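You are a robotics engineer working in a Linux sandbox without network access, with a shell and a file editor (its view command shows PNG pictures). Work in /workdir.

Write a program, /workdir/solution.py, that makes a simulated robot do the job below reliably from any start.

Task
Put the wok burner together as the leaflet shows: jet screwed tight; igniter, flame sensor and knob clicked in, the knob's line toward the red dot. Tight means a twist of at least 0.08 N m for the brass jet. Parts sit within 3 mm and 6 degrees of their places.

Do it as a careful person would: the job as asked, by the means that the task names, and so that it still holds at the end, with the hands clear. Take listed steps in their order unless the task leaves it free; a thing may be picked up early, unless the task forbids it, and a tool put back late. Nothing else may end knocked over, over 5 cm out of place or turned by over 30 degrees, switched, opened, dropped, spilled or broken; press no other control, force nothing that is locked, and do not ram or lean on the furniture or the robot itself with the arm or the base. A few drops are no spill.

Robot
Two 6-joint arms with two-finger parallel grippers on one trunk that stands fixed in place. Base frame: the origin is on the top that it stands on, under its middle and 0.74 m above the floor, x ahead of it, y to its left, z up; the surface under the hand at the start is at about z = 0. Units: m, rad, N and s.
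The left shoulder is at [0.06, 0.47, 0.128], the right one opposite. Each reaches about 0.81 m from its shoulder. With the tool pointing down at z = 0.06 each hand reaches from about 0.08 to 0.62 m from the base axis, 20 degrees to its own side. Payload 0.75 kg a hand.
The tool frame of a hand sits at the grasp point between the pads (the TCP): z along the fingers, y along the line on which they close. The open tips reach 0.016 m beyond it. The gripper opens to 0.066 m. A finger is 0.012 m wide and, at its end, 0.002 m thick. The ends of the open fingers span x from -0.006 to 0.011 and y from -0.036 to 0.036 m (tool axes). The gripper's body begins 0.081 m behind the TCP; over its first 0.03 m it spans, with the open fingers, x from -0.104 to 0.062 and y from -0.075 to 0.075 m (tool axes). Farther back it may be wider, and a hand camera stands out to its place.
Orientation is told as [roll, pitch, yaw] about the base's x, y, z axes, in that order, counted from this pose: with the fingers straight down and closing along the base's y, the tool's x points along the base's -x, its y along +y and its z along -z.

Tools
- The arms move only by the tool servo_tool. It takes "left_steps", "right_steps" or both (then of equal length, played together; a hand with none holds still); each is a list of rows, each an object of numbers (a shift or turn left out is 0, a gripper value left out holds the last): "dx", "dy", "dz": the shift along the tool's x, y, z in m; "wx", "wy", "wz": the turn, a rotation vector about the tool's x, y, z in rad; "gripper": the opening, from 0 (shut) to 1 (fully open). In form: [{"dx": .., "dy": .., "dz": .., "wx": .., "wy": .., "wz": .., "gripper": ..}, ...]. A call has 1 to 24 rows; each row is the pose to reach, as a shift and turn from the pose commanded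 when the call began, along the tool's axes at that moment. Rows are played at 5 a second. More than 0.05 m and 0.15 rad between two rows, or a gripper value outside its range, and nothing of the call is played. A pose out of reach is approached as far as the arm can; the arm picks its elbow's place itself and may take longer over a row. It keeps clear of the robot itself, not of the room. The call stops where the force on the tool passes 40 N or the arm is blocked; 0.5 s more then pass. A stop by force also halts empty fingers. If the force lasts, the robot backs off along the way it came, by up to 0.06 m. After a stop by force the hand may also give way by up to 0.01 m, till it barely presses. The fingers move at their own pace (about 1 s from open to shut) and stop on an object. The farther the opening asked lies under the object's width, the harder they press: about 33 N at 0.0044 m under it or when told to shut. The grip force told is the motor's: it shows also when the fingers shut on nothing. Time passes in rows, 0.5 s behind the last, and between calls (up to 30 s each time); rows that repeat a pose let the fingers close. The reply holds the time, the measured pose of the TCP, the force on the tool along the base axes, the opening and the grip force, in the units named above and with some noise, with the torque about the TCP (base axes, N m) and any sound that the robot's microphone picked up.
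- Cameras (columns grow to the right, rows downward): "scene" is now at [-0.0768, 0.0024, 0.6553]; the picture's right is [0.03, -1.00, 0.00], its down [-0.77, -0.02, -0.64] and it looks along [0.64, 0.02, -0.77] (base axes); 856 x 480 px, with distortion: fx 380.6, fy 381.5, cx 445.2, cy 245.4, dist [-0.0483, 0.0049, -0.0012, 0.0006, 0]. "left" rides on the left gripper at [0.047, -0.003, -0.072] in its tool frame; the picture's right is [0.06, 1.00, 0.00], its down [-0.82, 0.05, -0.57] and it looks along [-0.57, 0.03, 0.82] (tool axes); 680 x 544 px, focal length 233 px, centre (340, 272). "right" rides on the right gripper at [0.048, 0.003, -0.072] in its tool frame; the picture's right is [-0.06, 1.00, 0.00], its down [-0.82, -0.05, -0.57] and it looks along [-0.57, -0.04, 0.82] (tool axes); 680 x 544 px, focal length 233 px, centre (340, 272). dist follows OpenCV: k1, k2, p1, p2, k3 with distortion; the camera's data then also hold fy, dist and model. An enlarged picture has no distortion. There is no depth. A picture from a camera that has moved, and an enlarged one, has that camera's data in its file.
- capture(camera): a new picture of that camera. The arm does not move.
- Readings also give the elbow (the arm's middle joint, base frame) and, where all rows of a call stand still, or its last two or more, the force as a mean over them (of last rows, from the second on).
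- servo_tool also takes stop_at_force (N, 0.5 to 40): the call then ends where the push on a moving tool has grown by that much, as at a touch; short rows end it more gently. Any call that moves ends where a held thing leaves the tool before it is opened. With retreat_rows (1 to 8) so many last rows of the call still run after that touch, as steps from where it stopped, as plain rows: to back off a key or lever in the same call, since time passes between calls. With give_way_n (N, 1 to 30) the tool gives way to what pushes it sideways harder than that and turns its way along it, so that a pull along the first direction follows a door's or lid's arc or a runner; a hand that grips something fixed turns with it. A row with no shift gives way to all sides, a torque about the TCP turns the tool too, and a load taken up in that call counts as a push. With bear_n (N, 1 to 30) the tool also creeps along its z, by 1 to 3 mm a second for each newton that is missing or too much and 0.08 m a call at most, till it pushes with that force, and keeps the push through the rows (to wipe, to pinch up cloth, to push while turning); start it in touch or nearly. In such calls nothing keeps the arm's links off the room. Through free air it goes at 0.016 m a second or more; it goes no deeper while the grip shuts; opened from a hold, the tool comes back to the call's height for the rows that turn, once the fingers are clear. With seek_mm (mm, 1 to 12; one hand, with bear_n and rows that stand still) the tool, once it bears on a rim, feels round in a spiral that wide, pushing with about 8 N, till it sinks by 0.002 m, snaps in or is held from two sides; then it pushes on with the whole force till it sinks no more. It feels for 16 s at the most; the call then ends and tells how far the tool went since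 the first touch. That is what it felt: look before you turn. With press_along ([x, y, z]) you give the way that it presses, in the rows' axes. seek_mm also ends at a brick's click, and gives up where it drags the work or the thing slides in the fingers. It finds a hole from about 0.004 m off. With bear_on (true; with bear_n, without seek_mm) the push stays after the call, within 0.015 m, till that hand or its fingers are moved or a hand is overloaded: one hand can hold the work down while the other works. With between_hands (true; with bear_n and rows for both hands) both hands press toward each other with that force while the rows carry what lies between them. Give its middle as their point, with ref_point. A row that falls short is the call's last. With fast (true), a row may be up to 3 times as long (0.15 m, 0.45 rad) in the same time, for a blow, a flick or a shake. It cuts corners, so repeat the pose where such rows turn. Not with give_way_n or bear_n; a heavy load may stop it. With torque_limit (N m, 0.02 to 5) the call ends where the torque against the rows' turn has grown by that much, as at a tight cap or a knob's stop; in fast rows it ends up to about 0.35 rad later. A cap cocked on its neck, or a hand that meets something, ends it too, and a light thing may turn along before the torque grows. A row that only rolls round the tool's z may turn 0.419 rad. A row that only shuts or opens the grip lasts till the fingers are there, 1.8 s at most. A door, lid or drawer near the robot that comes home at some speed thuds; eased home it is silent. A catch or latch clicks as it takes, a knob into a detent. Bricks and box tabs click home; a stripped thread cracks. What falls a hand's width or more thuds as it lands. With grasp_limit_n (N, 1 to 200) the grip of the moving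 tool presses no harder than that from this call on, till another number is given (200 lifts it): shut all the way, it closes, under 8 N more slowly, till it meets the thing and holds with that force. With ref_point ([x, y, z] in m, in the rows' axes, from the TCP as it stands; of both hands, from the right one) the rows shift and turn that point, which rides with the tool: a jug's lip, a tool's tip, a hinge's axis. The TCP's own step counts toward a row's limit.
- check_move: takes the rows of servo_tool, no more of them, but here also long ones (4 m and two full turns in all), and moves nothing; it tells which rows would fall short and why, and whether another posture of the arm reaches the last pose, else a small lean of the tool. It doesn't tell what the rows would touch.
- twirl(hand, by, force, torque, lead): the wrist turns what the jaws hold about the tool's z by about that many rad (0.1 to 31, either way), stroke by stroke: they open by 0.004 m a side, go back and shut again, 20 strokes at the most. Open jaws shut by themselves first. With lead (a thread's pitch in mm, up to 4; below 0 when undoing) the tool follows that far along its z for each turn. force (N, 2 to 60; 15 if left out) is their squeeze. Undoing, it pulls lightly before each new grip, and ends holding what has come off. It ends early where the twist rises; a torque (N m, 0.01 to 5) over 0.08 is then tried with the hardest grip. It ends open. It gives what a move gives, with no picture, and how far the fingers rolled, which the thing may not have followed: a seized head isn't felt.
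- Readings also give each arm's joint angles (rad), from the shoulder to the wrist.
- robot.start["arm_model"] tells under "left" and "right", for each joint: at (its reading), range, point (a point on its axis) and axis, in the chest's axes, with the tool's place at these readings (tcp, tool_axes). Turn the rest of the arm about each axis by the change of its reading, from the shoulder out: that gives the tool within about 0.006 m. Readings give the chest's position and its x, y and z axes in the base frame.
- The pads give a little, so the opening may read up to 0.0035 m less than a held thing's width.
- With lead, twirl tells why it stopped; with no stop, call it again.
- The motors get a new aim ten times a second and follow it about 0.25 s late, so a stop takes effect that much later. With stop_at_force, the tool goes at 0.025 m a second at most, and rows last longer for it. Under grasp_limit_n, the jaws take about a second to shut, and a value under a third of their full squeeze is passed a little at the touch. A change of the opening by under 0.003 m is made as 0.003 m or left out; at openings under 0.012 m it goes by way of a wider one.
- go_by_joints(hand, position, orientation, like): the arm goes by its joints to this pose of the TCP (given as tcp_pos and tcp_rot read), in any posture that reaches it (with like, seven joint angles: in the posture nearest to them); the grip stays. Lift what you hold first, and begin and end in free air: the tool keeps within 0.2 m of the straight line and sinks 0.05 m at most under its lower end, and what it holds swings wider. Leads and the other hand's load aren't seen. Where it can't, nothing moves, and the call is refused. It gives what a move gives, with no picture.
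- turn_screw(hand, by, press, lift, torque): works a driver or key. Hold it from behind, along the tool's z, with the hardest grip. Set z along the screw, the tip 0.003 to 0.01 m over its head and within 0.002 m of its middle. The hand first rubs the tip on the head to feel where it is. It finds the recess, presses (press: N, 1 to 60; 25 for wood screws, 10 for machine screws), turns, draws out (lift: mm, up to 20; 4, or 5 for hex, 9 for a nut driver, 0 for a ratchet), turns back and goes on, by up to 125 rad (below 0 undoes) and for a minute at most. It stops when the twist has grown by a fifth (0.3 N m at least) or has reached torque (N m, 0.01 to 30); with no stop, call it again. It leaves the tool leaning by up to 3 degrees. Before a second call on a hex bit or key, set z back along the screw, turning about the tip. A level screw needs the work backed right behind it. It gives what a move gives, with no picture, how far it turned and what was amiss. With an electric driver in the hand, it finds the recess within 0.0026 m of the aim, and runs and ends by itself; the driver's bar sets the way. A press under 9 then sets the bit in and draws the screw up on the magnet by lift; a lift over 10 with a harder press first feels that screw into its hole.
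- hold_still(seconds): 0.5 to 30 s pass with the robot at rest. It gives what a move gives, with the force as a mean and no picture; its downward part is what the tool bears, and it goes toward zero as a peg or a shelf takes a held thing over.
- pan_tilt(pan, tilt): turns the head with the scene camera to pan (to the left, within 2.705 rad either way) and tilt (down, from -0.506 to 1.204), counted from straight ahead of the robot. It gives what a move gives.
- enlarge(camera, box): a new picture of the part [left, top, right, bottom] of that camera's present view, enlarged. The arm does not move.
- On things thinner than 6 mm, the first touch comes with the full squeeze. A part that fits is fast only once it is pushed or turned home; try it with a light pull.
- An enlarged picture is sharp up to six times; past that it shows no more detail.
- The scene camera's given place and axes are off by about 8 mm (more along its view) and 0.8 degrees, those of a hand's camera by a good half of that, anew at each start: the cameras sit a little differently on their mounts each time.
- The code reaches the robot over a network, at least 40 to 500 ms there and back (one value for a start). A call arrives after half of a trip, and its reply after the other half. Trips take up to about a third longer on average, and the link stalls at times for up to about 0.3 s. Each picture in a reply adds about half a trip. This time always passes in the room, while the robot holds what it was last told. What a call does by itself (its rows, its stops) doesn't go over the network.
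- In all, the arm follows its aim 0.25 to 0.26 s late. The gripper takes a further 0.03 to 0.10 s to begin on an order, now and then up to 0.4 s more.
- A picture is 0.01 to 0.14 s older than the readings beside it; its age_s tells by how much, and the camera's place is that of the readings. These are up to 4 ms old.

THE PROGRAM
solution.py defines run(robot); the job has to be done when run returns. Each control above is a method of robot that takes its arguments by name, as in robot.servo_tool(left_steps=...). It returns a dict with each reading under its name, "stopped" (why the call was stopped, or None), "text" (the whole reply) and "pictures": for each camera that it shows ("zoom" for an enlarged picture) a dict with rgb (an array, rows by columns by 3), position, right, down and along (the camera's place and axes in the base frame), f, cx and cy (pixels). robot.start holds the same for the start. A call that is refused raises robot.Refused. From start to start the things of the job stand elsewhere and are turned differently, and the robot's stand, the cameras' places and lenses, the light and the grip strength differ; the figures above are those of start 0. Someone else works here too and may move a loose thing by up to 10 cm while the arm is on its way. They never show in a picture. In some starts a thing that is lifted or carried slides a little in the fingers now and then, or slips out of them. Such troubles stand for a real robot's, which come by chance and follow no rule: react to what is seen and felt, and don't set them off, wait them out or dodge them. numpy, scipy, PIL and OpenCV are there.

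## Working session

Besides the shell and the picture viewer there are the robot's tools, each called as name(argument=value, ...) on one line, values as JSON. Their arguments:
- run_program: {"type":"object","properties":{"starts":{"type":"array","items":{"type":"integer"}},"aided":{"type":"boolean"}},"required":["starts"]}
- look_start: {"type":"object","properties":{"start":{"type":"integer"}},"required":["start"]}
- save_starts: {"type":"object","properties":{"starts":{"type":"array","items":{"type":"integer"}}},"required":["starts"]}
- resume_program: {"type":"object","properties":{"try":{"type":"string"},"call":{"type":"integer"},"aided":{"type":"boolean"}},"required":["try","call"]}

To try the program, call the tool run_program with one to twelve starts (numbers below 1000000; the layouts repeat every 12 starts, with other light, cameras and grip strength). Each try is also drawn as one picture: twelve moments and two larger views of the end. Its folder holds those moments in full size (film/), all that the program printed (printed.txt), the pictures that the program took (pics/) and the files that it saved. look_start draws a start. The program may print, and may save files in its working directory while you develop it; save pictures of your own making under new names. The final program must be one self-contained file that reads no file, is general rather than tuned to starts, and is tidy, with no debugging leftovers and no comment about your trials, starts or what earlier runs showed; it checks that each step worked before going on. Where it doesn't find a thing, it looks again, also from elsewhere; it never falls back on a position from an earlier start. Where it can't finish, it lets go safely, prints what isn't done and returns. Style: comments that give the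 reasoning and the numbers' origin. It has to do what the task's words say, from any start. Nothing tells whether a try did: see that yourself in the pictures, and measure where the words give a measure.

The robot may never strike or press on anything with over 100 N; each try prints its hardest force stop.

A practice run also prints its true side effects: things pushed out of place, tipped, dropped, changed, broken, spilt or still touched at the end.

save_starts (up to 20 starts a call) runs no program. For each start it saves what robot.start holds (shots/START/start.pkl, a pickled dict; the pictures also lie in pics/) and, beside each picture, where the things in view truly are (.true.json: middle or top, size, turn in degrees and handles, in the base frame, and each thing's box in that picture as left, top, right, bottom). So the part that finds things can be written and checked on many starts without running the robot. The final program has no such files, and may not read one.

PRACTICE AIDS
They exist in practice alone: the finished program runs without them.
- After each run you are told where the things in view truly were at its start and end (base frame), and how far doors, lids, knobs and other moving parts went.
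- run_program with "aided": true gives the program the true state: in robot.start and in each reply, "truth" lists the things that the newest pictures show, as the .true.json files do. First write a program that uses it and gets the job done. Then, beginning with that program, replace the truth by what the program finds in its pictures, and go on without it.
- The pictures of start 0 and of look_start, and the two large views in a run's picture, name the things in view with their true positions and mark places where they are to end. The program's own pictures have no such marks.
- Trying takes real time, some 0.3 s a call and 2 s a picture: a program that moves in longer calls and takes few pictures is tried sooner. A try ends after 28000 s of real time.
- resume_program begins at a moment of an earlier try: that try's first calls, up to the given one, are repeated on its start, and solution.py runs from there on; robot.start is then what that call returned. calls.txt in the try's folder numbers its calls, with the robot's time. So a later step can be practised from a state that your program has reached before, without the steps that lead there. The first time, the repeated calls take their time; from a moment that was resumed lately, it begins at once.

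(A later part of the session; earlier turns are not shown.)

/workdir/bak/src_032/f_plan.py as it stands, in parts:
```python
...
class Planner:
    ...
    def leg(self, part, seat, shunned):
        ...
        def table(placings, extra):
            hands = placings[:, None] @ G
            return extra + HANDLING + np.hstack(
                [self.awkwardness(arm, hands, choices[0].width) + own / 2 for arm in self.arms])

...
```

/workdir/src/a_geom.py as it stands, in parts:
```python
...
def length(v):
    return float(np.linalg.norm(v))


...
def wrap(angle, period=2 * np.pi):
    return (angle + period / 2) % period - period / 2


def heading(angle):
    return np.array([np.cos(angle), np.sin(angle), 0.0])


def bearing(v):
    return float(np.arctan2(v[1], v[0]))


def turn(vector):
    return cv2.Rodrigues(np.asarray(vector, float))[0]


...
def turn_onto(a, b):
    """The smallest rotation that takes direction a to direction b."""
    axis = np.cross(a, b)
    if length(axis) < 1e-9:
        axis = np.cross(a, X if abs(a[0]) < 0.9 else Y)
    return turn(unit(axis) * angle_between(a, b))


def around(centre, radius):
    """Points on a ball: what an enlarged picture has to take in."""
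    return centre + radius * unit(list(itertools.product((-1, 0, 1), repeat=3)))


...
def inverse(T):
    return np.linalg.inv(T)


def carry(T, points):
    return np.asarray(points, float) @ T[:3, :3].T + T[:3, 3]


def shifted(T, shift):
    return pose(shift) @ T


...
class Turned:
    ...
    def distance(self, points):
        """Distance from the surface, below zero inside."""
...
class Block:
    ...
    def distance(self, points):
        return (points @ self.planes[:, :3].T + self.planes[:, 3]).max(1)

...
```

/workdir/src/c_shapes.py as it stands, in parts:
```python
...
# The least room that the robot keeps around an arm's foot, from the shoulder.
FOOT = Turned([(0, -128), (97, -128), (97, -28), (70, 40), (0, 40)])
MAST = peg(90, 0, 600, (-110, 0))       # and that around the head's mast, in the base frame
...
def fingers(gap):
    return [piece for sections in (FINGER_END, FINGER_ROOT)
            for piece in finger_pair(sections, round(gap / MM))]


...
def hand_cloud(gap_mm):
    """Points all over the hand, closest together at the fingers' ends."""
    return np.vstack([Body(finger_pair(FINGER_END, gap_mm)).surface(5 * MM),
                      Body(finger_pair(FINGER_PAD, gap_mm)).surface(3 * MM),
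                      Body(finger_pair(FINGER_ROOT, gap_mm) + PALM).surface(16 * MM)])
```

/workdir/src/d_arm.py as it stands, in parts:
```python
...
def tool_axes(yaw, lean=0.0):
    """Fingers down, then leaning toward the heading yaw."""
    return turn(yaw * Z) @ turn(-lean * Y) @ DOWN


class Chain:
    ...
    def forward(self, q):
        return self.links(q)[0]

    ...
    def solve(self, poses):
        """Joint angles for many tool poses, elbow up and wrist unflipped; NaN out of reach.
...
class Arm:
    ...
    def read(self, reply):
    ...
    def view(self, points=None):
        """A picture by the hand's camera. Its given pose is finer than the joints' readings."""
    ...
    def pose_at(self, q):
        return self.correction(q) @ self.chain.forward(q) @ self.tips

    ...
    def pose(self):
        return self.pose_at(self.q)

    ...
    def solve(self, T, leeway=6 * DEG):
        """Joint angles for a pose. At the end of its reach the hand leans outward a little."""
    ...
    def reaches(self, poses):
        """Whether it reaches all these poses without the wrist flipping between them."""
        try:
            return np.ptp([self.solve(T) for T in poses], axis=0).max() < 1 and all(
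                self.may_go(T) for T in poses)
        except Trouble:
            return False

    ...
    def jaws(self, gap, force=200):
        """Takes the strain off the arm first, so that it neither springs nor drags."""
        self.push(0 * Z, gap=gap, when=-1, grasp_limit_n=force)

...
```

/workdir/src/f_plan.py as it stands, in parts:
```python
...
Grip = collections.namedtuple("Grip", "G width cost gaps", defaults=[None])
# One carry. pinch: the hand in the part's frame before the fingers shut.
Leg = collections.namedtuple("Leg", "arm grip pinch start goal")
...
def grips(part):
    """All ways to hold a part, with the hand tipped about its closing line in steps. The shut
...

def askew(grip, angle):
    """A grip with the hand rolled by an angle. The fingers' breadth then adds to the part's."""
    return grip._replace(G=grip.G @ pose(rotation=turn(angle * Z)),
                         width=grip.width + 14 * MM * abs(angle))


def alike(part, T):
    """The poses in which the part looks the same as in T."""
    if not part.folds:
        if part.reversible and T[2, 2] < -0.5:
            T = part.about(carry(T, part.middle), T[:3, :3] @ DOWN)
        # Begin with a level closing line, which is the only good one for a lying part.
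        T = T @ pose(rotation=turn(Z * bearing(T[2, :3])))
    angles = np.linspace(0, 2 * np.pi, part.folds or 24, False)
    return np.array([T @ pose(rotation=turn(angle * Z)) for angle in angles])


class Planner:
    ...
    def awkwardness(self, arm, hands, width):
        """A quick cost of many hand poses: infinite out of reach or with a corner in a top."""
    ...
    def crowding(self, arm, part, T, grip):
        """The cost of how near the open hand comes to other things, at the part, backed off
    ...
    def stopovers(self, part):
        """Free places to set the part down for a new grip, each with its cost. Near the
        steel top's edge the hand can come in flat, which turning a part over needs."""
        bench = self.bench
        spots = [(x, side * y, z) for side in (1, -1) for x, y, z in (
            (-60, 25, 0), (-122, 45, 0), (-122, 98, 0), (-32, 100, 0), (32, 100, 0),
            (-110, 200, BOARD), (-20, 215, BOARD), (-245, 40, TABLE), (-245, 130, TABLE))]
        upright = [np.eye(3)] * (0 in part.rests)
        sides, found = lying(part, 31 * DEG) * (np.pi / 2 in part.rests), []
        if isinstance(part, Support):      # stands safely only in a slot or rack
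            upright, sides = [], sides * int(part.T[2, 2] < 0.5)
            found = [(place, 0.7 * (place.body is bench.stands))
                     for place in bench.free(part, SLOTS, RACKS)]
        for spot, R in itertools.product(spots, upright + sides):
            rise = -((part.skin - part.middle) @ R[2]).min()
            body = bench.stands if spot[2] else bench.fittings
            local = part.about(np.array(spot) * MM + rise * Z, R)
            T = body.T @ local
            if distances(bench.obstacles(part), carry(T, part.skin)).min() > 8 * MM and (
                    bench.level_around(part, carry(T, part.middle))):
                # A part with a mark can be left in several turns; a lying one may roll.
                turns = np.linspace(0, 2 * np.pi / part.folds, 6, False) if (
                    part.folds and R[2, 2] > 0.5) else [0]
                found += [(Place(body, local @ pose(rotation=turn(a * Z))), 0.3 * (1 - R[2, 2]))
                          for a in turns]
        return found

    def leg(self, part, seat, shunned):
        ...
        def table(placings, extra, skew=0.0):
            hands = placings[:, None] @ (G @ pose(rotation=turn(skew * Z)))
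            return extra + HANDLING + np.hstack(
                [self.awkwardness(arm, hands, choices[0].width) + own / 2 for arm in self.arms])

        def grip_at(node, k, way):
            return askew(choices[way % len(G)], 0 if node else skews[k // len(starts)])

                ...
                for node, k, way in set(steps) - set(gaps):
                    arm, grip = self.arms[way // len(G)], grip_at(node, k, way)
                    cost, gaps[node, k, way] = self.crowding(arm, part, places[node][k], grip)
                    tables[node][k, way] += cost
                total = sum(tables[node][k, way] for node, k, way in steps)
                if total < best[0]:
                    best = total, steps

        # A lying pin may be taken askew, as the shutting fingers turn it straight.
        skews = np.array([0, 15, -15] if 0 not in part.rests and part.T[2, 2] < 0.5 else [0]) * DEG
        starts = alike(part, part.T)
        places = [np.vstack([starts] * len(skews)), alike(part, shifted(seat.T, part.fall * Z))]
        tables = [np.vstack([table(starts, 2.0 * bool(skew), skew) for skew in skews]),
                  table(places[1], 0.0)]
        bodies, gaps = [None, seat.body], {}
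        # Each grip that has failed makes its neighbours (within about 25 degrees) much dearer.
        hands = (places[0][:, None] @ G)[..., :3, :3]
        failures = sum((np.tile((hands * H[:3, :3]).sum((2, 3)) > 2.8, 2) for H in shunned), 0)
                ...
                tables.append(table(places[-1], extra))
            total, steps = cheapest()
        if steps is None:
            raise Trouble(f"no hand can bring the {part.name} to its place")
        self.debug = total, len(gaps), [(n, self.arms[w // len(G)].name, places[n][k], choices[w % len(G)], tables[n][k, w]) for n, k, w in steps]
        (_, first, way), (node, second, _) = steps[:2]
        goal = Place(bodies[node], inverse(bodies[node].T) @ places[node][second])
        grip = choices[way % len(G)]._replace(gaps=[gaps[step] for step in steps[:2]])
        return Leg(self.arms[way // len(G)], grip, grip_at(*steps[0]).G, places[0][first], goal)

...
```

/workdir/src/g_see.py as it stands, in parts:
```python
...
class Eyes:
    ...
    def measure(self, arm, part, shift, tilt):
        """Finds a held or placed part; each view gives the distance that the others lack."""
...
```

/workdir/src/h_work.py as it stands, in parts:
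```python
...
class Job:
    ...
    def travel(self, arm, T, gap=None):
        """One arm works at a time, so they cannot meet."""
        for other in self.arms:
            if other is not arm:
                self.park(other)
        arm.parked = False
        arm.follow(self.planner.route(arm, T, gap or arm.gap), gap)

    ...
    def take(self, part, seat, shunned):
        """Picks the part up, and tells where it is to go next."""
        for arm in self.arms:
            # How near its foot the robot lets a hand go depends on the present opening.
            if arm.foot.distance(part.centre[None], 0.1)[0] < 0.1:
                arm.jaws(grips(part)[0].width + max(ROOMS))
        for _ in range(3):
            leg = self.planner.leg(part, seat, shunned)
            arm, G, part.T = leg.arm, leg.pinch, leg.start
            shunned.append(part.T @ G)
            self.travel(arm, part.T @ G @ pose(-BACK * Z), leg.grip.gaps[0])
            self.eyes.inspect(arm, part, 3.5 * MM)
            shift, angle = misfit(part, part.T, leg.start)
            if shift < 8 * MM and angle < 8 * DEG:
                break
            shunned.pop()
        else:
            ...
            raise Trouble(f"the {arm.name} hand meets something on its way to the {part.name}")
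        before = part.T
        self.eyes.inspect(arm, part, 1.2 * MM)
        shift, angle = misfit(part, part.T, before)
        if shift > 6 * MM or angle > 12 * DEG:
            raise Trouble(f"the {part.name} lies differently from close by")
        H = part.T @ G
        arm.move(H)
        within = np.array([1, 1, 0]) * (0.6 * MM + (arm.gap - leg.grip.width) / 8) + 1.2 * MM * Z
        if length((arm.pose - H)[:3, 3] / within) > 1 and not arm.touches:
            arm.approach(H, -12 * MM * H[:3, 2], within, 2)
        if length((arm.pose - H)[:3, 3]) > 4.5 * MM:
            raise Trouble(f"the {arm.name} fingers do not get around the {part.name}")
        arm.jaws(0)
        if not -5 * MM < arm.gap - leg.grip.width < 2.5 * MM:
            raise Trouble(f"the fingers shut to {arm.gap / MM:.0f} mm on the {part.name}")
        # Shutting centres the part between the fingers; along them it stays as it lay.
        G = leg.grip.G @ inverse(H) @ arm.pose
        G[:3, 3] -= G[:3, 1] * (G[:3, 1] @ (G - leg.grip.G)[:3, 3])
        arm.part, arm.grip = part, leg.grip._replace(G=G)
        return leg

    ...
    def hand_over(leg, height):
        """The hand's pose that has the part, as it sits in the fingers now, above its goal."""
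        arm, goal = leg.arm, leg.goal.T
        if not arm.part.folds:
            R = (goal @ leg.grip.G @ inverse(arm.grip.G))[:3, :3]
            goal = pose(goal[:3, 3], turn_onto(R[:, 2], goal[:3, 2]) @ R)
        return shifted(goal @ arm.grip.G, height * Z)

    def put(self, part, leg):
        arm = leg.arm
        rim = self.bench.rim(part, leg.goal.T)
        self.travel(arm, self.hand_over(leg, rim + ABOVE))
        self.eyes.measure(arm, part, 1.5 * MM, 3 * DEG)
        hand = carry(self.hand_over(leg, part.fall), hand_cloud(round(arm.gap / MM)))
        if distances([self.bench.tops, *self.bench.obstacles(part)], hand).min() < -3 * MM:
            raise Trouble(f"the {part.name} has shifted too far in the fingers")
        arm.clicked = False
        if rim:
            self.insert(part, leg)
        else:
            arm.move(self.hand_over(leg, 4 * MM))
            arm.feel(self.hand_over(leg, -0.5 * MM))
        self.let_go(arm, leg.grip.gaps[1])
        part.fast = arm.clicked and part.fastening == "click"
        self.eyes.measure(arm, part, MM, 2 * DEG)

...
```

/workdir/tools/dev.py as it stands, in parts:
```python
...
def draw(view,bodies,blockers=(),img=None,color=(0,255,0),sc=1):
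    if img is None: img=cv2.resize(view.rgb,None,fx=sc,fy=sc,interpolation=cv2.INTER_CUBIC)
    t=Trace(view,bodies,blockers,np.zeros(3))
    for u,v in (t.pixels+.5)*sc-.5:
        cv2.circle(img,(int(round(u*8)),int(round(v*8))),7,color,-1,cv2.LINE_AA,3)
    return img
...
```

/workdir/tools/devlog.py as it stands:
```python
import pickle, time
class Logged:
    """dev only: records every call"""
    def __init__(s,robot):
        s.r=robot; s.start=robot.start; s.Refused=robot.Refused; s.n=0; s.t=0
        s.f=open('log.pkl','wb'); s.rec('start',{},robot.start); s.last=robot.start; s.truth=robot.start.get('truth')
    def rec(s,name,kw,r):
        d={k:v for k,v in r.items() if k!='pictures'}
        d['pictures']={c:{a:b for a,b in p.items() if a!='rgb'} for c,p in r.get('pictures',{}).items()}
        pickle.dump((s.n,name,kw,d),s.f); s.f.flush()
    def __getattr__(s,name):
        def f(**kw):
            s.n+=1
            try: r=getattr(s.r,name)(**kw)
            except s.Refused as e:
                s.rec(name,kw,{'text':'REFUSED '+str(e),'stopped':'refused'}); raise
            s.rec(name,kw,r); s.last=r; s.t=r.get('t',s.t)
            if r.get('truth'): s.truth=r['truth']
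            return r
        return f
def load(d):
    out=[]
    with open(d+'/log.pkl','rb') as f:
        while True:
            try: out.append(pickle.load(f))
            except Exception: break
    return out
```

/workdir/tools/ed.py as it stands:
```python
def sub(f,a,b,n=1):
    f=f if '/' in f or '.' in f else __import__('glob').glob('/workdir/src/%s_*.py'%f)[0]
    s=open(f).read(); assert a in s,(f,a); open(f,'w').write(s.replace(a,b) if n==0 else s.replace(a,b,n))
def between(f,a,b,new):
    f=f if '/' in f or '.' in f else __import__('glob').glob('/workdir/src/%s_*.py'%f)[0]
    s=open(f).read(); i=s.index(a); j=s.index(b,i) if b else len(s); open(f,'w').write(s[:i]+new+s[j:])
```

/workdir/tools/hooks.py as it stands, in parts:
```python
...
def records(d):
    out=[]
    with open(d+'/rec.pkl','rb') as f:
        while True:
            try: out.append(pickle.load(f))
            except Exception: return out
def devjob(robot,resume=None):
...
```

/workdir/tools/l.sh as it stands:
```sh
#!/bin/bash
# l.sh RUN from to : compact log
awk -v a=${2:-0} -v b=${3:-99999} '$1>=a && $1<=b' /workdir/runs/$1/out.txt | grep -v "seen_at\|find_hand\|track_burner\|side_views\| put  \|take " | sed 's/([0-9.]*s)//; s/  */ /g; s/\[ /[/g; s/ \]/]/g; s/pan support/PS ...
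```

```bash
cd /workdir && W=150 tools/l.sh 035_start184 1150 1830 | sed 's/measure right PS/M/; s/ ERR\(.*\)tilt.*inhand/\1 ih/; s/gap.*//; s/ right miss//' | grep -v "approach\|jaws\|move" | cut -c1-125 | awk '$3!="M" || ++k%3==0' | grep -v "feel.*F.-1[0-9]" | head -60; ls runs/035_start184/film
```

```text
1167 1359 M at [77.5 -73.8 19.9] tilt 2.7 yaw -44.8 [-0.5 -0.1 -0.9]  ih [-0. -0.3 -2. 0.2 -0.8 0.4] 0.66/373 
1169 1364 feel [-0.4 0.8 -2. 2. -1.8 0.2] F[15.5, 11.3, 0.6] 
1209 1397 M at [78.7 -73.8 22.2] tilt 3.3 yaw -44.8 [0.1 -0.3 -0.7]  ih [-4. -0.2 2.8 0. -2.3 0.6] 0.68/378 
1222 1412 feel [-0. 0.1 20.1 2.3 -2. -0.1] F[-5.4, -6.2, 13.8] 
1223 1413 feel [-0.9 -1. 2.7 3. -2.9 0.3] F[21.6, 15.1, 2.7] 
1239 1423 M at [78.2 -74.7 20.7] tilt 2.8 yaw -44.8 [0.1 -0.2 -1.]  ih [-4.7 -0.5 2.3 0.3 -3. 0.6] 0.68/378 
1281 1466 feel [1.1 1.1 -1. 2.4 -2.4 0.2] F[-0.9, 0.1, -8.0] 
1285 1466 M at [79.8 -72.9 24.2] tilt 3.2 yaw -44.7 [0.1 -0.2 -1.]  ih [-9.5 -1.3 7. 0.8 -4.7 0.7] 0.69/382 
1321 1496 M at [79.5 -72.1 21.3] tilt 3.4 yaw -44.9 [-0.7 -0.7 -0.6]  ih [-9.6 -1. 7.2 0.7 -4.7 0.5] 0.70/382 
1322 1500 feel [0.1 0.7 19.8 2.1 -2.1 0.] F[5.7, 0.4, 15.1] 
1323 1501 feel [-0.1 0.7 -0.2 2.4 -2.4 0.4] F[12.5, 10.2, -0.8] 
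1355 1526 M at [77. -73.9 22.5] tilt 2.8 yaw -44.8 [-0.4 -0. -0.4]  ih [-10.1 -1.2 7. 0.8 -5. 0.6] 0.72/383 
1376 1548 feel [-0.5 0.8 20.5 1.5 -1.3 -0.3] F[1.5, -1.5, 12.9] 
1377 1550 feel [-0.4 0.3 0.7 2.7 -2.6 0.5] F[22.4, 15.1, 2.8] 
1382 1553 travel [-0.2 0.7 1.2 2.4 -2.3 0.3] 
1386 1553 M at [78. -72.8 33.3] tilt 3.2 yaw -44.7 [-0.4 -0.3 -0.6]  ih [-10.2 -1.9 7. 1.3 -5. 0.8] 0.72/383 
1418 1578 M at [77.5 -73.9 20.4] tilt 2.5 yaw -44.8 [-0.6 0. -0.5]  ih [-10.1 -1.3 6.9 0.9 -5.1 0.6] 0.71/382 
1420 1584 feel [-0.7 -0.1 -0.1 2. -2.1 0.3] F[21.9, 14.2, 2.7] 
1440 1596 M at [78.2 -73.6 20.5] tilt 2.7 yaw -44.7 [0. 0.2 -0.3]  ih [-10.8 -1.5 6.5 1. -5.7 0.7] 0.71/382 
1461 1618 feel [-0.1 0.2 20.3 1.4 -1.2 -0.] F[-1.3, -3.4, 11.4] 
1462 1620 feel [-0.3 -0.1 -3.3 2. -1.9 0.5] F[7.1, 5.3, -3.9] 
1482 1634 M at [78.9 -74.6 21.4] tilt 2.8 yaw -44.7 [-0.4 0. -0.4]  ih [-11.2 -1. 6.2 0.7 -6.1 0.6] 0.71/383 
1507 1658 feel [-0.3 0.9 20.7 1.7 -1.4 0.] F[2.5, -0.5, 12.7] 
1508 1660 feel [0.4 0.7 -3.9 2. -1.7 0.3] F[-3.1, -2.2, -7.6] 
1512 1660 M at [78.5 -74.2 20.4] tilt 2.3 yaw -44.7 [-0.9 -0.1 -0.7]  ih [-11.8 -1.3 5.6 0.8 -6.7 0.7] 0.71/382 
1540 1681 M at [78.5 -72.6 19.5] tilt 2.9 yaw -44.8 [-0.7 -0.1 -0.3]  ih [-11.9 -1. 5.6 0.6 -6.6 0.6] 0.70/382 
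1541 1685 feel [-0.4 0.4 20.9 1.9 -1.6 -0.3] F[-5.7, -5.1, 8.0] 
1542 1686 feel [0.5 0. -6.1 2. -1.6 0.1] F[10.1, 7.9, -2.9] 
1566 1702 M at [77. -74.3 21.6] tilt 2.7 yaw -44.9 [-0.2 -0.3 -0.3]  ih [-11.9 -0.9 5.7 0.6 -6.7 0.5] 0.71/382 
1588 1727 feel [0.3 0.3 -3.6 2.3 -2. 0.] F[21.9, 13.8, 3.1] 
1593 1730 travel [-0.2 -0.1 -0.9 2.2 -2.2 0.4] 
1597 1730 M at [78.7 -72.7 32.4] tilt 3.3 yaw -44.6 [-0.8 -0.4 -0.4]  ih [-12.4 -1.8 5.3 1.2 -7.1 0.9] 0.72/384 
1629 1755 M at [77.7 -74.1 19.6] tilt 2.5 yaw -45.1 [-0.2 -0.1 -0.3]  ih [-12.4 -1.3 5.4 0.9 -7.2 0.6] 0.71/382 
1631 1760 feel [0.3 -0.2 -2.7 2. -2.1 0.1] F[19.0, 11.9, 1.6] 
1651 1772 M at [78.8 -73.2 26.2] tilt 3.3 yaw -44.7 [-0.9 0.3 -0.8]  ih [-13. -1.3 4.9 0.8 -7.7 0.7] 0.71/384 
1660 1782 feel [-0.7 0.5 20.4 1.5 -1.4 -0.1] F[3.3, 0.3, 11.3] 
1661 1783 feel [0.6 -1.7 -1.4 2.1 -2.2 0.2] F[4.0, 2.9, -4.8] 
1685 1802 M at [77.6 -74.6 22.] tilt 2.7 yaw -44.7 [-0.7 0.3 -0.9]  ih [-13.5 -1.2 4.5 0.8 -8.2 0.7] 0.71/383 
1719 1836 feel [1. 0.6 -4.9 1.8 -1.8 0.2] F[15.9, 9.2, 0.0] 
1723 1836 M at [79.2 -73.4 20.1] tilt 2.6 yaw -44.9 [-0. -0.4 -0.9]  ih [-13.9 -0.8 4.1 0.5 -8.6 0.5] 0.70/382 
1755 1861 M at [79.1 -72.4 20.7] tilt 3.2 yaw -44.8 [-0.2 0.2 -0.3]  ih [-14. -0.7 4.2 0.5 -8.7 0.4] 0.70/382 
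1756 1866 feel [-0.1 -0.1 20.1 1.7 -1.9 -0.] F[-7.3, -5.5, 6.6] 
1757 1867 feel [-0.9 -0.5 -2.2 1.8 -1.8 0.2] F[-0.7, 0.0, -7.7] 
1785 1887 M at [76.9 -74. 20.7] tilt 2.6 yaw -44.7 [-0.2 0.1 -0.2]  ih [-14.2 -0.7 4. 0.4 -8.9 0.5] 0.71/383 
1802 1905 feel [0.6 -0.4 4.4 0.4 -0.4 0.] F[3.4, 1.1, 2.7] 
1809 1909 install ======== PS DONE wall 2466 0.72/389 
1816 1915 survey igniter? ERR [-2.1 1.3 -0.1] tilt 90/90; PS? ERR [0.6 0.6 -1.3] tilt 54/54 0.67/368 
1817 1922 travel left miss [1.7 -0. 0. -0.4 0.9 0.5] 
1822 1922 inspect left PS at [47.2 62.8 8.8] tilt 53.8 yaw 37.1 ERR [-0.1 0.6 -0.4] tilt 54/54 0.56/157 
1826 1922 measure left PS at [47.9 63.1 7.8] tilt 53.7 yaw 37.1 ERR [0.7 0.6 -1.2] tilt 54/54 0.64/373 
1826 1922 leg PS !!no hand can bring the pan support to its place
1826 1922 RECOVER Trouble: no hand can bring the PS to its place
00_0s.png
01_65s.png
02_110s.png
03_216s.png
04_339s.png
05_580s.png
06_716s.png
07_987s.png
08_1214s.png
09_1658s.png
10_1936s.png
11_2172s.png
```

```bash
cd /workdir && python3 - <<'E'
exec(open('/workdir/tools/ed.py').read())
sub('h','''        return shifted(goal @ arm.grip.G, height * Z)
''','''        # At the end of its reach the hand has to lean, which must not move the part's foot.
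        H = shifted(goal @ arm.grip.G, height * Z)
        return shifted(H, ((H - arm.pose_at(arm.solve(H))) @ inverse(arm.grip.G))[:3, 3])
''')
sub('f','''        if isinstance(part, Support):      # stands safely only in a slot or rack
            upright, sides = [], sides * int(part.T[2, 2] < 0.5)
''','''        if isinstance(part, Support):
            # It stands safely only in a slot or rack; once fallen it may be left as it fell.
            tents = [turn(way * DEG * Z) @ turn_onto(part.UPS[-1], Z) for way in range(0, 360, 30)]
            upright = []
            sides = sides if abs(part.T[2, 1]) > 0.7 else tents * int(part.T[2, 2] < 0.9)
''')
E
W=150 tools/l.sh 035_start182 70 125; cat > solution.py <<'E'
exec(open('/workdir/tools/dev.py').read()); exec(open('/workdir/tools/hooks.py').read())
def run(robot):
    n=[r for r in records('/workdir/runs/035_start182') if r[2]=='take'][0][0]
    job=devjob(robot,('035_start182',n)); a=job.arms[1]; p=job.bench.parts[2]; P=job.planner
    mg=Arm.may_go
    for gap in (24,16):
      a.jaws(gap*MM); print('gap',gap)
      for T in alike(p,p.T)[[0,12]]:
        for sk in (0,15,-15,30,-30):
          for g in grips(p):
            g=askew(g,sk*DEG); H=T@g.G
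            if np.isfinite(P.awkwardness(a,H[None],g.width)[0]) and g.cost>.25:
                Arm.may_go=lambda s,T:True; c=P.crowding(a,p,T,g); Arm.may_go=mg
                if np.isfinite(c[0]) or gap==24 and sk>=0 and g.G[2,3]<18*MM and -H[2,2]>.75:
                    R=a.chain.forward(a.solve(H)); d=R[:3,3]-a.chain.shoulder
                    cl=carry(H,hand_cloud(20))
                    print('sk %d z %.0f lean %.0f cr %.1f r %.0f yo %.0f'%(sk,g.G[2,3]/MM,np.sign(-H[2,0])*np.arccos(-H[2,2])/DEG,c[0],length(d[:2])/MM,wrap(bearing(R[:3,1])-np.pi/2-bearing(d))/DEG),[int(a.reaches([x])) for x in (H,H@pose(-BACK*Z),shifted(H,ABOVE*Z))],'%.1f %.1f'%(job.bench.tops.distance(cl,.05).min()/MM,a.foot.distance(cl,.05).min()/MM))
E
python3 - <<'E'
exec(open('/workdir/tools/dev.py').read()); exec(open('/workdir/tools/hooks.py').read())
print([r for r in records('/workdir/runs/035_start182') if r[2]=='take'][0][0])
E
```

```text
 73 82 survey igniter? ERR [-0.3 0.7 0.2] tilt 90/90; flame sensor? ERR [-1.2 1.2 -0.2] tilt 90/90 0.63/189 
 74 88 travel right miss [-0. -0.9 -0.9 -0. 0.2 -0.2] 
 75 88 inspect right flame sensor at [-193.1 -412.8 -50.8] tilt 90.0 yaw -26.7 ERR [-1.9 1.5 0.1] tilt 90/90 0.55/174 
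 76 90 jaws F[2.0, 0.6, 0.7] gap 24.5 
 86 90 leg flame sensor !!no hand can bring the flame sensor to its place
 86 90 RECOVER Trouble: no hand can bring the flame sensor to its place
 87 108 jaws F[2.1, -0.1, 0.3] gap 29.5 
 90 110 move right miss [-0.6 -0.3 -0.5 -0. 0.3 -0.4] F[1.4, -0.6, -6.0] gap 29.5 
 97 113 survey igniter? ERR [-0.3 0.7 0.2] tilt 90/90; flame sensor? ERR [-1.9 1.5 -0.1] tilt 90/90 0.63/188 
 98 119 travel right miss [0.2 -0.3 -0.8 0.1 0.2 -0.2] 
 99 119 inspect right flame sensor at [-192.7 -412.7 -51.3] tilt 90.0 yaw -19.8 ERR [-1.5 1.6 -0.4] tilt 90/90 0.28/178 
 100 122 jaws F[-0.8, -0.6, -0.1] gap 24.3 
 108 122 leg flame sensor !!no hand can bring the flame sensor to its place
 108 122 RECOVER Trouble: no hand can bring the flame sensor to its place
 109 136 jaws F[-0.4, 0.5, -0.7] gap 29.3 
 112 138 move right miss [0.7 -0.1 0.2 0.1 0.2 -0.4] F[2.1, 1.9, -6.4] gap 29.3 
 119 142 survey igniter? ERR [-0.3 0.7 0.2] tilt 90/90; flame sensor? ERR [-1.5 1.6 -0.4] tilt 90/90 0.64/188 
 120 148 travel right miss [0.2 0. -0.7 0.1 0.1 -0.4] 
 121 148 inspect right flame sensor at [-192.8 -412.6 -50.6] tilt 90.0 yaw -5.7 ERR [-1.6 1.6 0.3] tilt 90/90 0.55/174 
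 122 150 jaws F[-0.9, 0.1, -0.2] gap 23.8 
75
```

resume_program(try="035_start182", call=75, aided=true)

```text
start 182: the program ran to its end; ended at 107 s after 116 calls; force stops 0; side effects: none; picture: runs/036_start182/film.png
truly, at the start (base frame, m): grey mixing tube middle [0.27, 0.202, 0.016], turned 159.0 degrees; grey burner head middle [0.428, 0.202, 0.015], turned -89.0 degrees; large brass flame ring middle [0.491, 0.367, 0.01], turned -153.0 degrees; black cover ring middle [0.268, 0.354, 0.009], turned -52.0 degrees; small brass crown middle [0.332, -0.215, 0.012], turned -89.0 degrees; black centre disc middle [0.35, -0.289, 0.01], turned -51.0 degrees; black pan support arm middle [0.461, -0.202, 0.042], turned 1.0 degrees; black pan support arm middle [0.463, -0.262, 0.042], turned 1.0 degrees; black pan support arm middle [0.464, -0.322, 0.042], turned 1.0 degrees; black pan support arm middle [0.465, -0.382, 0.042], turned 1.0 degrees; green bezel middle [0.34, -0.39, 0.014], turned -89.0 degrees; brass jet middle [0.157, -0.237, 0.0], turned 17.0 degrees; white igniter middle [0.172, -0.235, -0.003], turned 0.0 degrees; copper flame sensor middle [0.177, -0.447, -0.003], turned 48.0 degrees; black control knob middle [0.208, -0.376, 0.014], turned 116.0 degrees; steel burner base middle [0.362, -0.014, 0.035], turned -89.0 degrees
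truly, at the end (base frame, m): grey mixing tube middle [0.27, 0.202, 0.016], turned 159.0 degrees; grey burner head middle [0.428, 0.202, 0.015], turned -89.0 degrees; large brass flame ring middle [0.491, 0.367, 0.01], turned -153.0 degrees; black cover ring middle [0.268, 0.354, 0.009], turned -52.0 degrees; small brass crown middle [0.332, -0.215, 0.012], turned -89.0 degrees; black centre disc middle [0.35, -0.289, 0.01], turned -51.0 degrees; black pan support arm middle [0.461, -0.202, 0.042], turned 1.0 degrees; black pan support arm middle [0.463, -0.262, 0.042], turned 1.0 degrees; black pan support arm middle [0.464, -0.322, 0.042], turned 1.0 degrees; black pan support arm middle [0.465, -0.382, 0.042], turned 1.0 degrees; green bezel middle [0.34, -0.39, 0.014], turned -89.0 degrees; brass jet middle [0.157, -0.237, 0.0], turned 17.0 degrees; white igniter middle [0.172, -0.235, -0.003], turned 0.0 degrees; copper flame sensor middle [0.177, -0.447, -0.003], turned 48.0 degrees; black control knob middle [0.208, -0.376, 0.014], turned 116.0 degrees; pot stand frame middle [0.265, -0.851, 0.0], turned -89.0 degrees
gap 24
sk 0 z 23 lean -37 cr 6.9 r 122 yo 30 [0, 1, 0] -0.2 9.3
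sk 0 z 22 lean -37 cr 6.0 r 123 yo 30 [0, 1, 0] 0.5 10.0
sk 0 z 16 lean -37 cr inf r 128 yo 28 [0, 1, 0] -1.5 15.1
sk 0 z 16 lean -30 cr 5.0 r 127 yo 29 [0, 1, 0] -0.2 5.9
sk 0 z 16 lean -22 cr inf r 127 yo 29 [0, 1, 0] 0.2 -3.9
sk 0 z 16 lean -15 cr inf r 126 yo 29 [0, 0, 0] 1.3 -12.8
sk 0 z 15 lean -7 cr inf r 126 yo 30 [0, 0, 0] 2.5 -20.4
sk 0 z 15 lean 0 cr inf r 126 yo 30 [0, 0, 0] 3.2 -26.5
sk 0 z 15 lean 8 cr inf r 127 yo 30 [0, 0, 0] 2.5 -33.1
sk 0 z 14 lean 15 cr inf r 128 yo 31 [0, 0, 0] 1.8 -44.8
sk 15 z 16 lean -22 cr inf r 127 yo 16 [0, 1, 0] 0.1 -8.4
sk 15 z 16 lean -15 cr inf r 127 yo 15 [0, 1, 0] 1.0 -18.3
sk 15 z 15 lean -7 cr inf r 126 yo 15 [0, 0, 0] 2.1 -27.3
sk 15 z 15 lean 0 cr inf r 126 yo 15 [0, 0, 0] 3.2 -35.0
sk 15 z 15 lean 8 cr inf r 127 yo 16 [0, 0, 0] 2.1 -42.5
sk 15 z 14 lean 15 cr inf r 129 yo 17 [0, 0, 0] 1.0 -49.2
sk -15 z 22 lean -30 cr 5.4 r 121 yo 43 [0, 0, 0] 0.4 4.6
sk 30 z 16 lean -15 cr inf r 127 yo 1 [0, 1, 0] 0.5 -17.3
sk 30 z 15 lean -7 cr inf r 126 yo 1 [0, 0, 0] 1.8 -26.4
sk 30 z 15 lean 0 cr inf r 126 yo 1 [0, 0, 0] 3.2 -35.4
sk 30 z 15 lean 8 cr inf r 127 yo 1 [0, 0, 0] 1.8 -44.6
sk 30 z 14 lean 15 cr inf r 129 yo 2 [0, 0, 0] 0.5 -55.0
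sk 0 z 15 lean -8 cr inf r 121 yo -148 [0, 0, 0] 2.5 -47.1
sk 0 z 15 lean -0 cr inf r 120 yo -148 [0, 0, 0] 3.2 -42.2
sk 0 z 15 lean 7 cr inf r 120 yo -149 [0, 0, 0] 2.5 -37.1
sk 0 z 16 lean 15 cr inf r 121 yo -149 [0, 0, 0] 1.8 -28.3
sk 0 z 16 lean 22 cr inf r 121 yo -150 [0, 0, 0] 1.1 -16.0
sk 0 z 16 lean 30 cr inf r 122 yo -151 [0, 1, 0] 0.1 -1.1
sk 15 z 15 lean -8 cr inf r 121 yo -163 [0, 0, 0] 2.1 -70.9
sk 15 z 15 lean -0 cr inf r 120 yo -164 [0, 0, 0] 3.2 -60.8
sk -15 z 22 lean 30 cr 5.2 r 118 yo -136 [0, 0, 0] 0.4 2.6
sk 30 z 15 lean -8 cr inf r 121 yo -179 [0, 0, 0] 1.8 -72.4
sk 30 z 16 lean 15 cr inf r 120 yo -179 [0, 1, 0] 0.5 -39.2
gap 16
sk 0 z 23 lean -37 cr 6.9 r 122 yo 30 [0, 1, 0] -0.2 9.3
sk 0 z 22 lean -37 cr 6.0 r 123 yo 30 [0, 1, 0] 0.5 10.0
sk 0 z 16 lean -30 cr 5.0 r 127 yo 29 [0, 1, 0] -0.2 5.9
sk -15 z 22 lean -30 cr 5.4 r 121 yo 43 [0, 1, 0] 0.4 4.6
sk -15 z 22 lean 30 cr 5.2 r 118 yo -136 [0, 1, 0] 0.4 2.6
```

```bash
cd /workdir && head -60 $(ls -td runs/* | head -1)/printed.txt | paste - -
```

```text
gap 24	sk 0 z 23 lean -37 cr 6.9 r 122 yo 30 [0, 1, 0] -0.2 9.3
sk 0 z 22 lean -37 cr 6.0 r 123 yo 30 [0, 1, 0] 0.5 10.0	sk 0 z 16 lean -37 cr inf r 128 yo 28 [0, 1, 0] -1.5 15.1
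sk 0 z 16 lean -30 cr 5.0 r 127 yo 29 [0, 1, 0] -0.2 5.9	sk 0 z 16 lean -22 cr inf r 127 yo 29 [0, 1, 0] 0.2 -3.9
sk 0 z 16 lean -15 cr inf r 126 yo 29 [0, 0, 0] 1.3 -12.8	sk 0 z 15 lean -7 cr inf r 126 yo 30 [0, 0, 0] 2.5 -20.4
sk 0 z 15 lean 0 cr inf r 126 yo 30 [0, 0, 0] 3.2 -26.5	sk 0 z 15 lean 8 cr inf r 127 yo 30 [0, 0, 0] 2.5 -33.1
sk 0 z 14 lean 15 cr inf r 128 yo 31 [0, 0, 0] 1.8 -44.8	sk 15 z 16 lean -22 cr inf r 127 yo 16 [0, 1, 0] 0.1 -8.4
sk 15 z 16 lean -15 cr inf r 127 yo 15 [0, 1, 0] 1.0 -18.3	sk 15 z 15 lean -7 cr inf r 126 yo 15 [0, 0, 0] 2.1 -27.3
sk 15 z 15 lean 0 cr inf r 126 yo 15 [0, 0, 0] 3.2 -35.0	sk 15 z 15 lean 8 cr inf r 127 yo 16 [0, 0, 0] 2.1 -42.5
sk 15 z 14 lean 15 cr inf r 129 yo 17 [0, 0, 0] 1.0 -49.2	sk -15 z 22 lean -30 cr 5.4 r 121 yo 43 [0, 0, 0] 0.4 4.6
sk 30 z 16 lean -15 cr inf r 127 yo 1 [0, 1, 0] 0.5 -17.3	sk 30 z 15 lean -7 cr inf r 126 yo 1 [0, 0, 0] 1.8 -26.4
sk 30 z 15 lean 0 cr inf r 126 yo 1 [0, 0, 0] 3.2 -35.4	sk 30 z 15 lean 8 cr inf r 127 yo 1 [0, 0, 0] 1.8 -44.6
sk 30 z 14 lean 15 cr inf r 129 yo 2 [0, 0, 0] 0.5 -55.0	sk 0 z 15 lean -8 cr inf r 121 yo -148 [0, 0, 0] 2.5 -47.1
sk 0 z 15 lean -0 cr inf r 120 yo -148 [0, 0, 0] 3.2 -42.2	sk 0 z 15 lean 7 cr inf r 120 yo -149 [0, 0, 0] 2.5 -37.1
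sk 0 z 16 lean 15 cr inf r 121 yo -149 [0, 0, 0] 1.8 -28.3	sk 0 z 16 lean 22 cr inf r 121 yo -150 [0, 0, 0] 1.1 -16.0
sk 0 z 16 lean 30 cr inf r 122 yo -151 [0, 1, 0] 0.1 -1.1	sk 15 z 15 lean -8 cr inf r 121 yo -163 [0, 0, 0] 2.1 -70.9
sk 15 z 15 lean -0 cr inf r 120 yo -164 [0, 0, 0] 3.2 -60.8	sk -15 z 22 lean 30 cr 5.2 r 118 yo -136 [0, 0, 0] 0.4 2.6
sk 30 z 15 lean -8 cr inf r 121 yo -179 [0, 0, 0] 1.8 -72.4	sk 30 z 16 lean 15 cr inf r 120 yo -179 [0, 1, 0] 0.5 -39.2
gap 16	sk 0 z 23 lean -37 cr 6.9 r 122 yo 30 [0, 1, 0] -0.2 9.3
sk 0 z 22 lean -37 cr 6.0 r 123 yo 30 [0, 1, 0] 0.5 10.0	sk 0 z 16 lean -30 cr 5.0 r 127 yo 29 [0, 1, 0] -0.2 5.9
sk -15 z 22 lean -30 cr 5.4 r 121 yo 43 [0, 1, 0] 0.4 4.6	sk -15 z 22 lean 30 cr 5.2 r 118 yo -136 [0, 1, 0] 0.4 2.6
```

```bash
cd /workdir && cat > solution.py <<'E'
exec(open('/workdir/tools/dev.py').read()); exec(open('/workdir/tools/hooks.py').read())
def run(robot):
    job=devjob(robot,('035_start182',75)); a=job.arms[1]; p=job.bench.parts[2]; P=job.planner
    a.jaws(16*MM); T=alike(p,p.T)[0]; f=open('res.txt','w')
    c=carry(T,[0,0,.015]); out=heading(bearing(c-a.chain.shoulder)); y0=bearing(-T[:3,2])
    def ok(H): return 'no clear posture' not in robot.check_move(right_steps=[a.row(a.solve(H))])['text']
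    for flip in (0,1):
      for sk in (-15,0,15,30,45):
        row=[]
        for lean in (-8,-15,-22,-30,-37,-45):
            H=pose(c-1.5*MM*Z,tool_axes(y0-sk*DEG,lean*DEG)@turn(flip*np.pi*Z)); lo,hi=-16,32
            try:
              for _ in range(5):
                m=(lo+hi)/2
                if ok(shifted(H,m*MM*out)): hi=m
                else: lo=m
            except Trouble: hi=99
            row.append('%5.1f/%4.1f'%(hi,job.bench.tops.distance(carry(H,hand_cloud(16)),.05).min()/MM))
        print(flip,sk,*row,file=f)
    H=pose(c+.05*Z+.03*out,tool_axes(y0,-30*DEG)); job.travel(a,H,OPEN); v=a.view(around(c,.06))
    Image.fromarray(draw(v,[p,job.bench.tops.at(job.bench.tops.T)])).save('look.png')
E
```

```text
(no output)
```

resume_program(try="035_start182", call=75)

```text
start 182: the program ran to its end; ended at 113 s after 233 calls; force stops 0; side effects: none; picture: runs/037_start182/film.png
truly, at the start (base frame, m): grey mixing tube middle [0.27, 0.202, 0.016], turned 159.0 degrees; grey burner head middle [0.428, 0.202, 0.015], turned -89.0 degrees; large brass flame ring middle [0.491, 0.367, 0.01], turned -153.0 degrees; black cover ring middle [0.268, 0.354, 0.009], turned -52.0 degrees; small brass crown middle [0.332, -0.215, 0.012], turned -89.0 degrees; black centre disc middle [0.35, -0.289, 0.01], turned -51.0 degrees; black pan support arm middle [0.461, -0.202, 0.042], turned 1.0 degrees; black pan support arm middle [0.463, -0.262, 0.042], turned 1.0 degrees; black pan support arm middle [0.464, -0.322, 0.042], turned 1.0 degrees; black pan support arm middle [0.465, -0.382, 0.042], turned 1.0 degrees; green bezel middle [0.34, -0.39, 0.014], turned -89.0 degrees; brass jet middle [0.157, -0.237, 0.0],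 turned 17.0 degrees; white igniter middle [0.172, -0.235, -0.003], turned 0.0 degrees; copper flame sensor middle [0.177, -0.447, -0.003], turned 48.0 degrees; black control knob middle [0.208, -0.376, 0.014], turned 116.0 degrees; steel burner base middle [0.362, -0.014, 0.035], turned -89.0 degrees
truly, at the end (base frame, m): grey mixing tube middle [0.27, 0.202, 0.016], turned 159.0 degrees; grey burner head middle [0.428, 0.202, 0.015], turned -89.0 degrees; large brass flame ring middle [0.491, 0.367, 0.01], turned -153.0 degrees; black cover ring middle [0.268, 0.354, 0.009], turned -52.0 degrees; small brass crown middle [0.332, -0.215, 0.012], turned -89.0 degrees; black centre disc middle [0.35, -0.289, 0.01], turned -51.0 degrees; black pan support arm middle [0.461, -0.202, 0.042], turned 1.0 degrees; black pan support arm middle [0.463, -0.262, 0.042], turned 1.0 degrees; black pan support arm middle [0.464, -0.322, 0.042], turned 1.0 degrees; black pan support arm middle [0.465, -0.382, 0.042], turned 1.0 degrees; green bezel middle [0.34, -0.39, 0.014], turned -89.0 degrees; brass jet middle [0.157, -0.237, 0.0], turned 17.0 degrees; white igniter middle [0.172, -0.235, -0.003], turned 0.0 degrees; copper flame sensor middle [0.177, -0.447, -0.003], turned 48.0 degrees; black control knob middle [0.208, -0.376, 0.014], turned 116.0 degrees; dark slat middle [0.364, -0.819, 0.0], turned -87.0 degrees
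```

```bash
cd /workdir && d=$(ls -td runs/* | head -1); cat $d/res.txt; cp $d/look.png /tmp/a.png
```

```text
0 -15  29.0/ 2.9  24.5/ 2.2  18.5/ 1.5  12.5/ 0.8   8.0/-1.2   3.5/-3.3
0 0  23.0/ 2.9  17.0/ 1.9   9.5/ 1.0   2.0/ 0.3  -1.0/-1.2  -5.5/-4.0
0 15  15.5/ 2.9   8.0/ 2.2  -1.0/ 1.5  -5.5/ 0.8 -10.0/-1.2 -14.5/-3.3
0 30   6.5/ 2.9  -1.0/ 2.2  -8.5/ 1.5 -13.0/ 0.8 -14.5/-0.3 -14.5/-3.3
0 45   3.5/ 2.9  -5.5/ 2.2 -13.0/ 1.5 -14.5/ 0.8 -14.5/-0.1 -14.5/-3.3
1 -15  30.5/ 2.9  26.0/ 2.2  21.5/ 1.5  15.5/ 0.8  11.0/ 0.3   8.0/-1.0
1 0  27.5/ 2.9  21.5/ 2.2  14.0/ 1.5   6.5/ 0.7   3.5/ 0.2  -1.0/-1.0
1 15  21.5/ 2.9  12.5/ 2.2   5.0/ 1.5   0.5/ 0.8  99.0/ 0.3  99.0/-1.0
1 30  99.0/ 2.9  99.0/ 2.2  99.0/ 1.5  99.0/ 0.8  99.0/ 0.3  99.0/-0.2
1 45  99.0/ 2.9  99.0/ 2.2  99.0/ 1.5  99.0/ 0.8  99.0/ 0.3  99.0/-0.2
```

View /tmp/a.png

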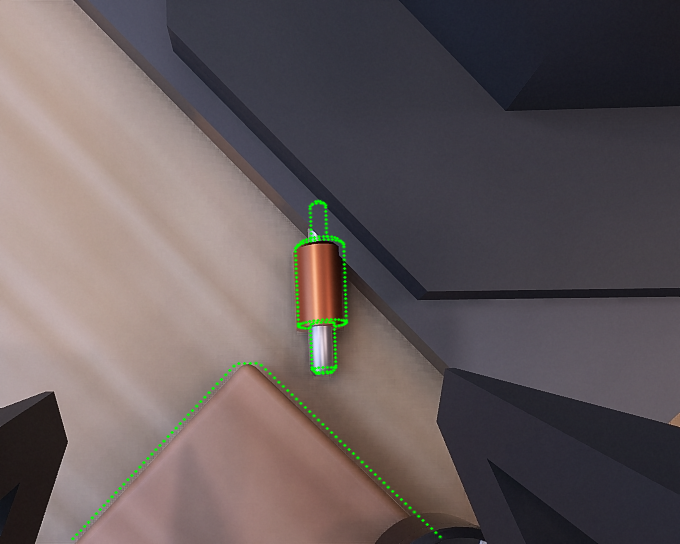

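```bash
cd /workdir && python3 - <<'E'
exec(open('/workdir/tools/ed.py').read())
between('f','def askew(','def alike(','''def askew(grip, T, angle):
    """A grip on a part in pose T with the hand turned about the vertical. The fingers' breadth
    then adds to the width."""
    return grip._replace(G=pose(grip.G[:3, 3], turn(angle * T[2, :3]) @ grip.G[:3, :3]),
                         width=grip.width + 12 * MM * abs(angle))


''')
sub('f','''            hands = placings[:, None] @ (G @ pose(rotation=turn(skew * Z)))
''','''            hands = placings[:, None] @ G
            hands[..., :3, :3] = turn(skew * Z) @ hands[..., :3, :3]
''')
sub('f','askew(choices[way % len(G)], 0 if','askew(choices[way % len(G)], places[node][k], 0 if')
sub('f','[0, 15, -15]','[0, 20, -20]')
sub('f','grip_at(*steps[0]).G,','grip_at(*steps[0]),')
sub('f',"pinch: the hand in the part's frame before the fingers shut.","pinch: the grip before the fingers shut.")
sub('f','''        # A lying pin may be taken askew, as the shutting fingers turn it straight.''','''        # Where room is short, a lying pin is taken askew and turns in the shutting fingers.''')
sub('h','leg.arm, leg.pinch, leg.start','leg.arm, leg.pinch.G, leg.start')
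sub('h','(arm.gap - leg.grip.width) / 8','(arm.gap - leg.pinch.width) / 8')
sub('h','if not -5 * MM < arm.gap - leg.grip.width < 2.5 * MM:','if not leg.grip.width - 5 * MM < arm.gap < leg.pinch.width + 2.5 * MM:')
sub('h','''        self.eyes.measure(arm, part, 1.5 * MM, 3 * DEG)
        hand =''','''        self.eyes.measure(arm, part, 1.5 * MM, (3 if leg.pinch.width == leg.grip.width else 12) * DEG)
        hand =''')
sub('c','(97, -128), (97, -28)','(92, -128), (92, -28)')
E
sed -i "s/^ONLY=.*/ONLY=['sensor']; DROP=['support']/" tools/sol_drop.py; cp tools/sol_drop.py solution.py
```

```text
(no output)
```

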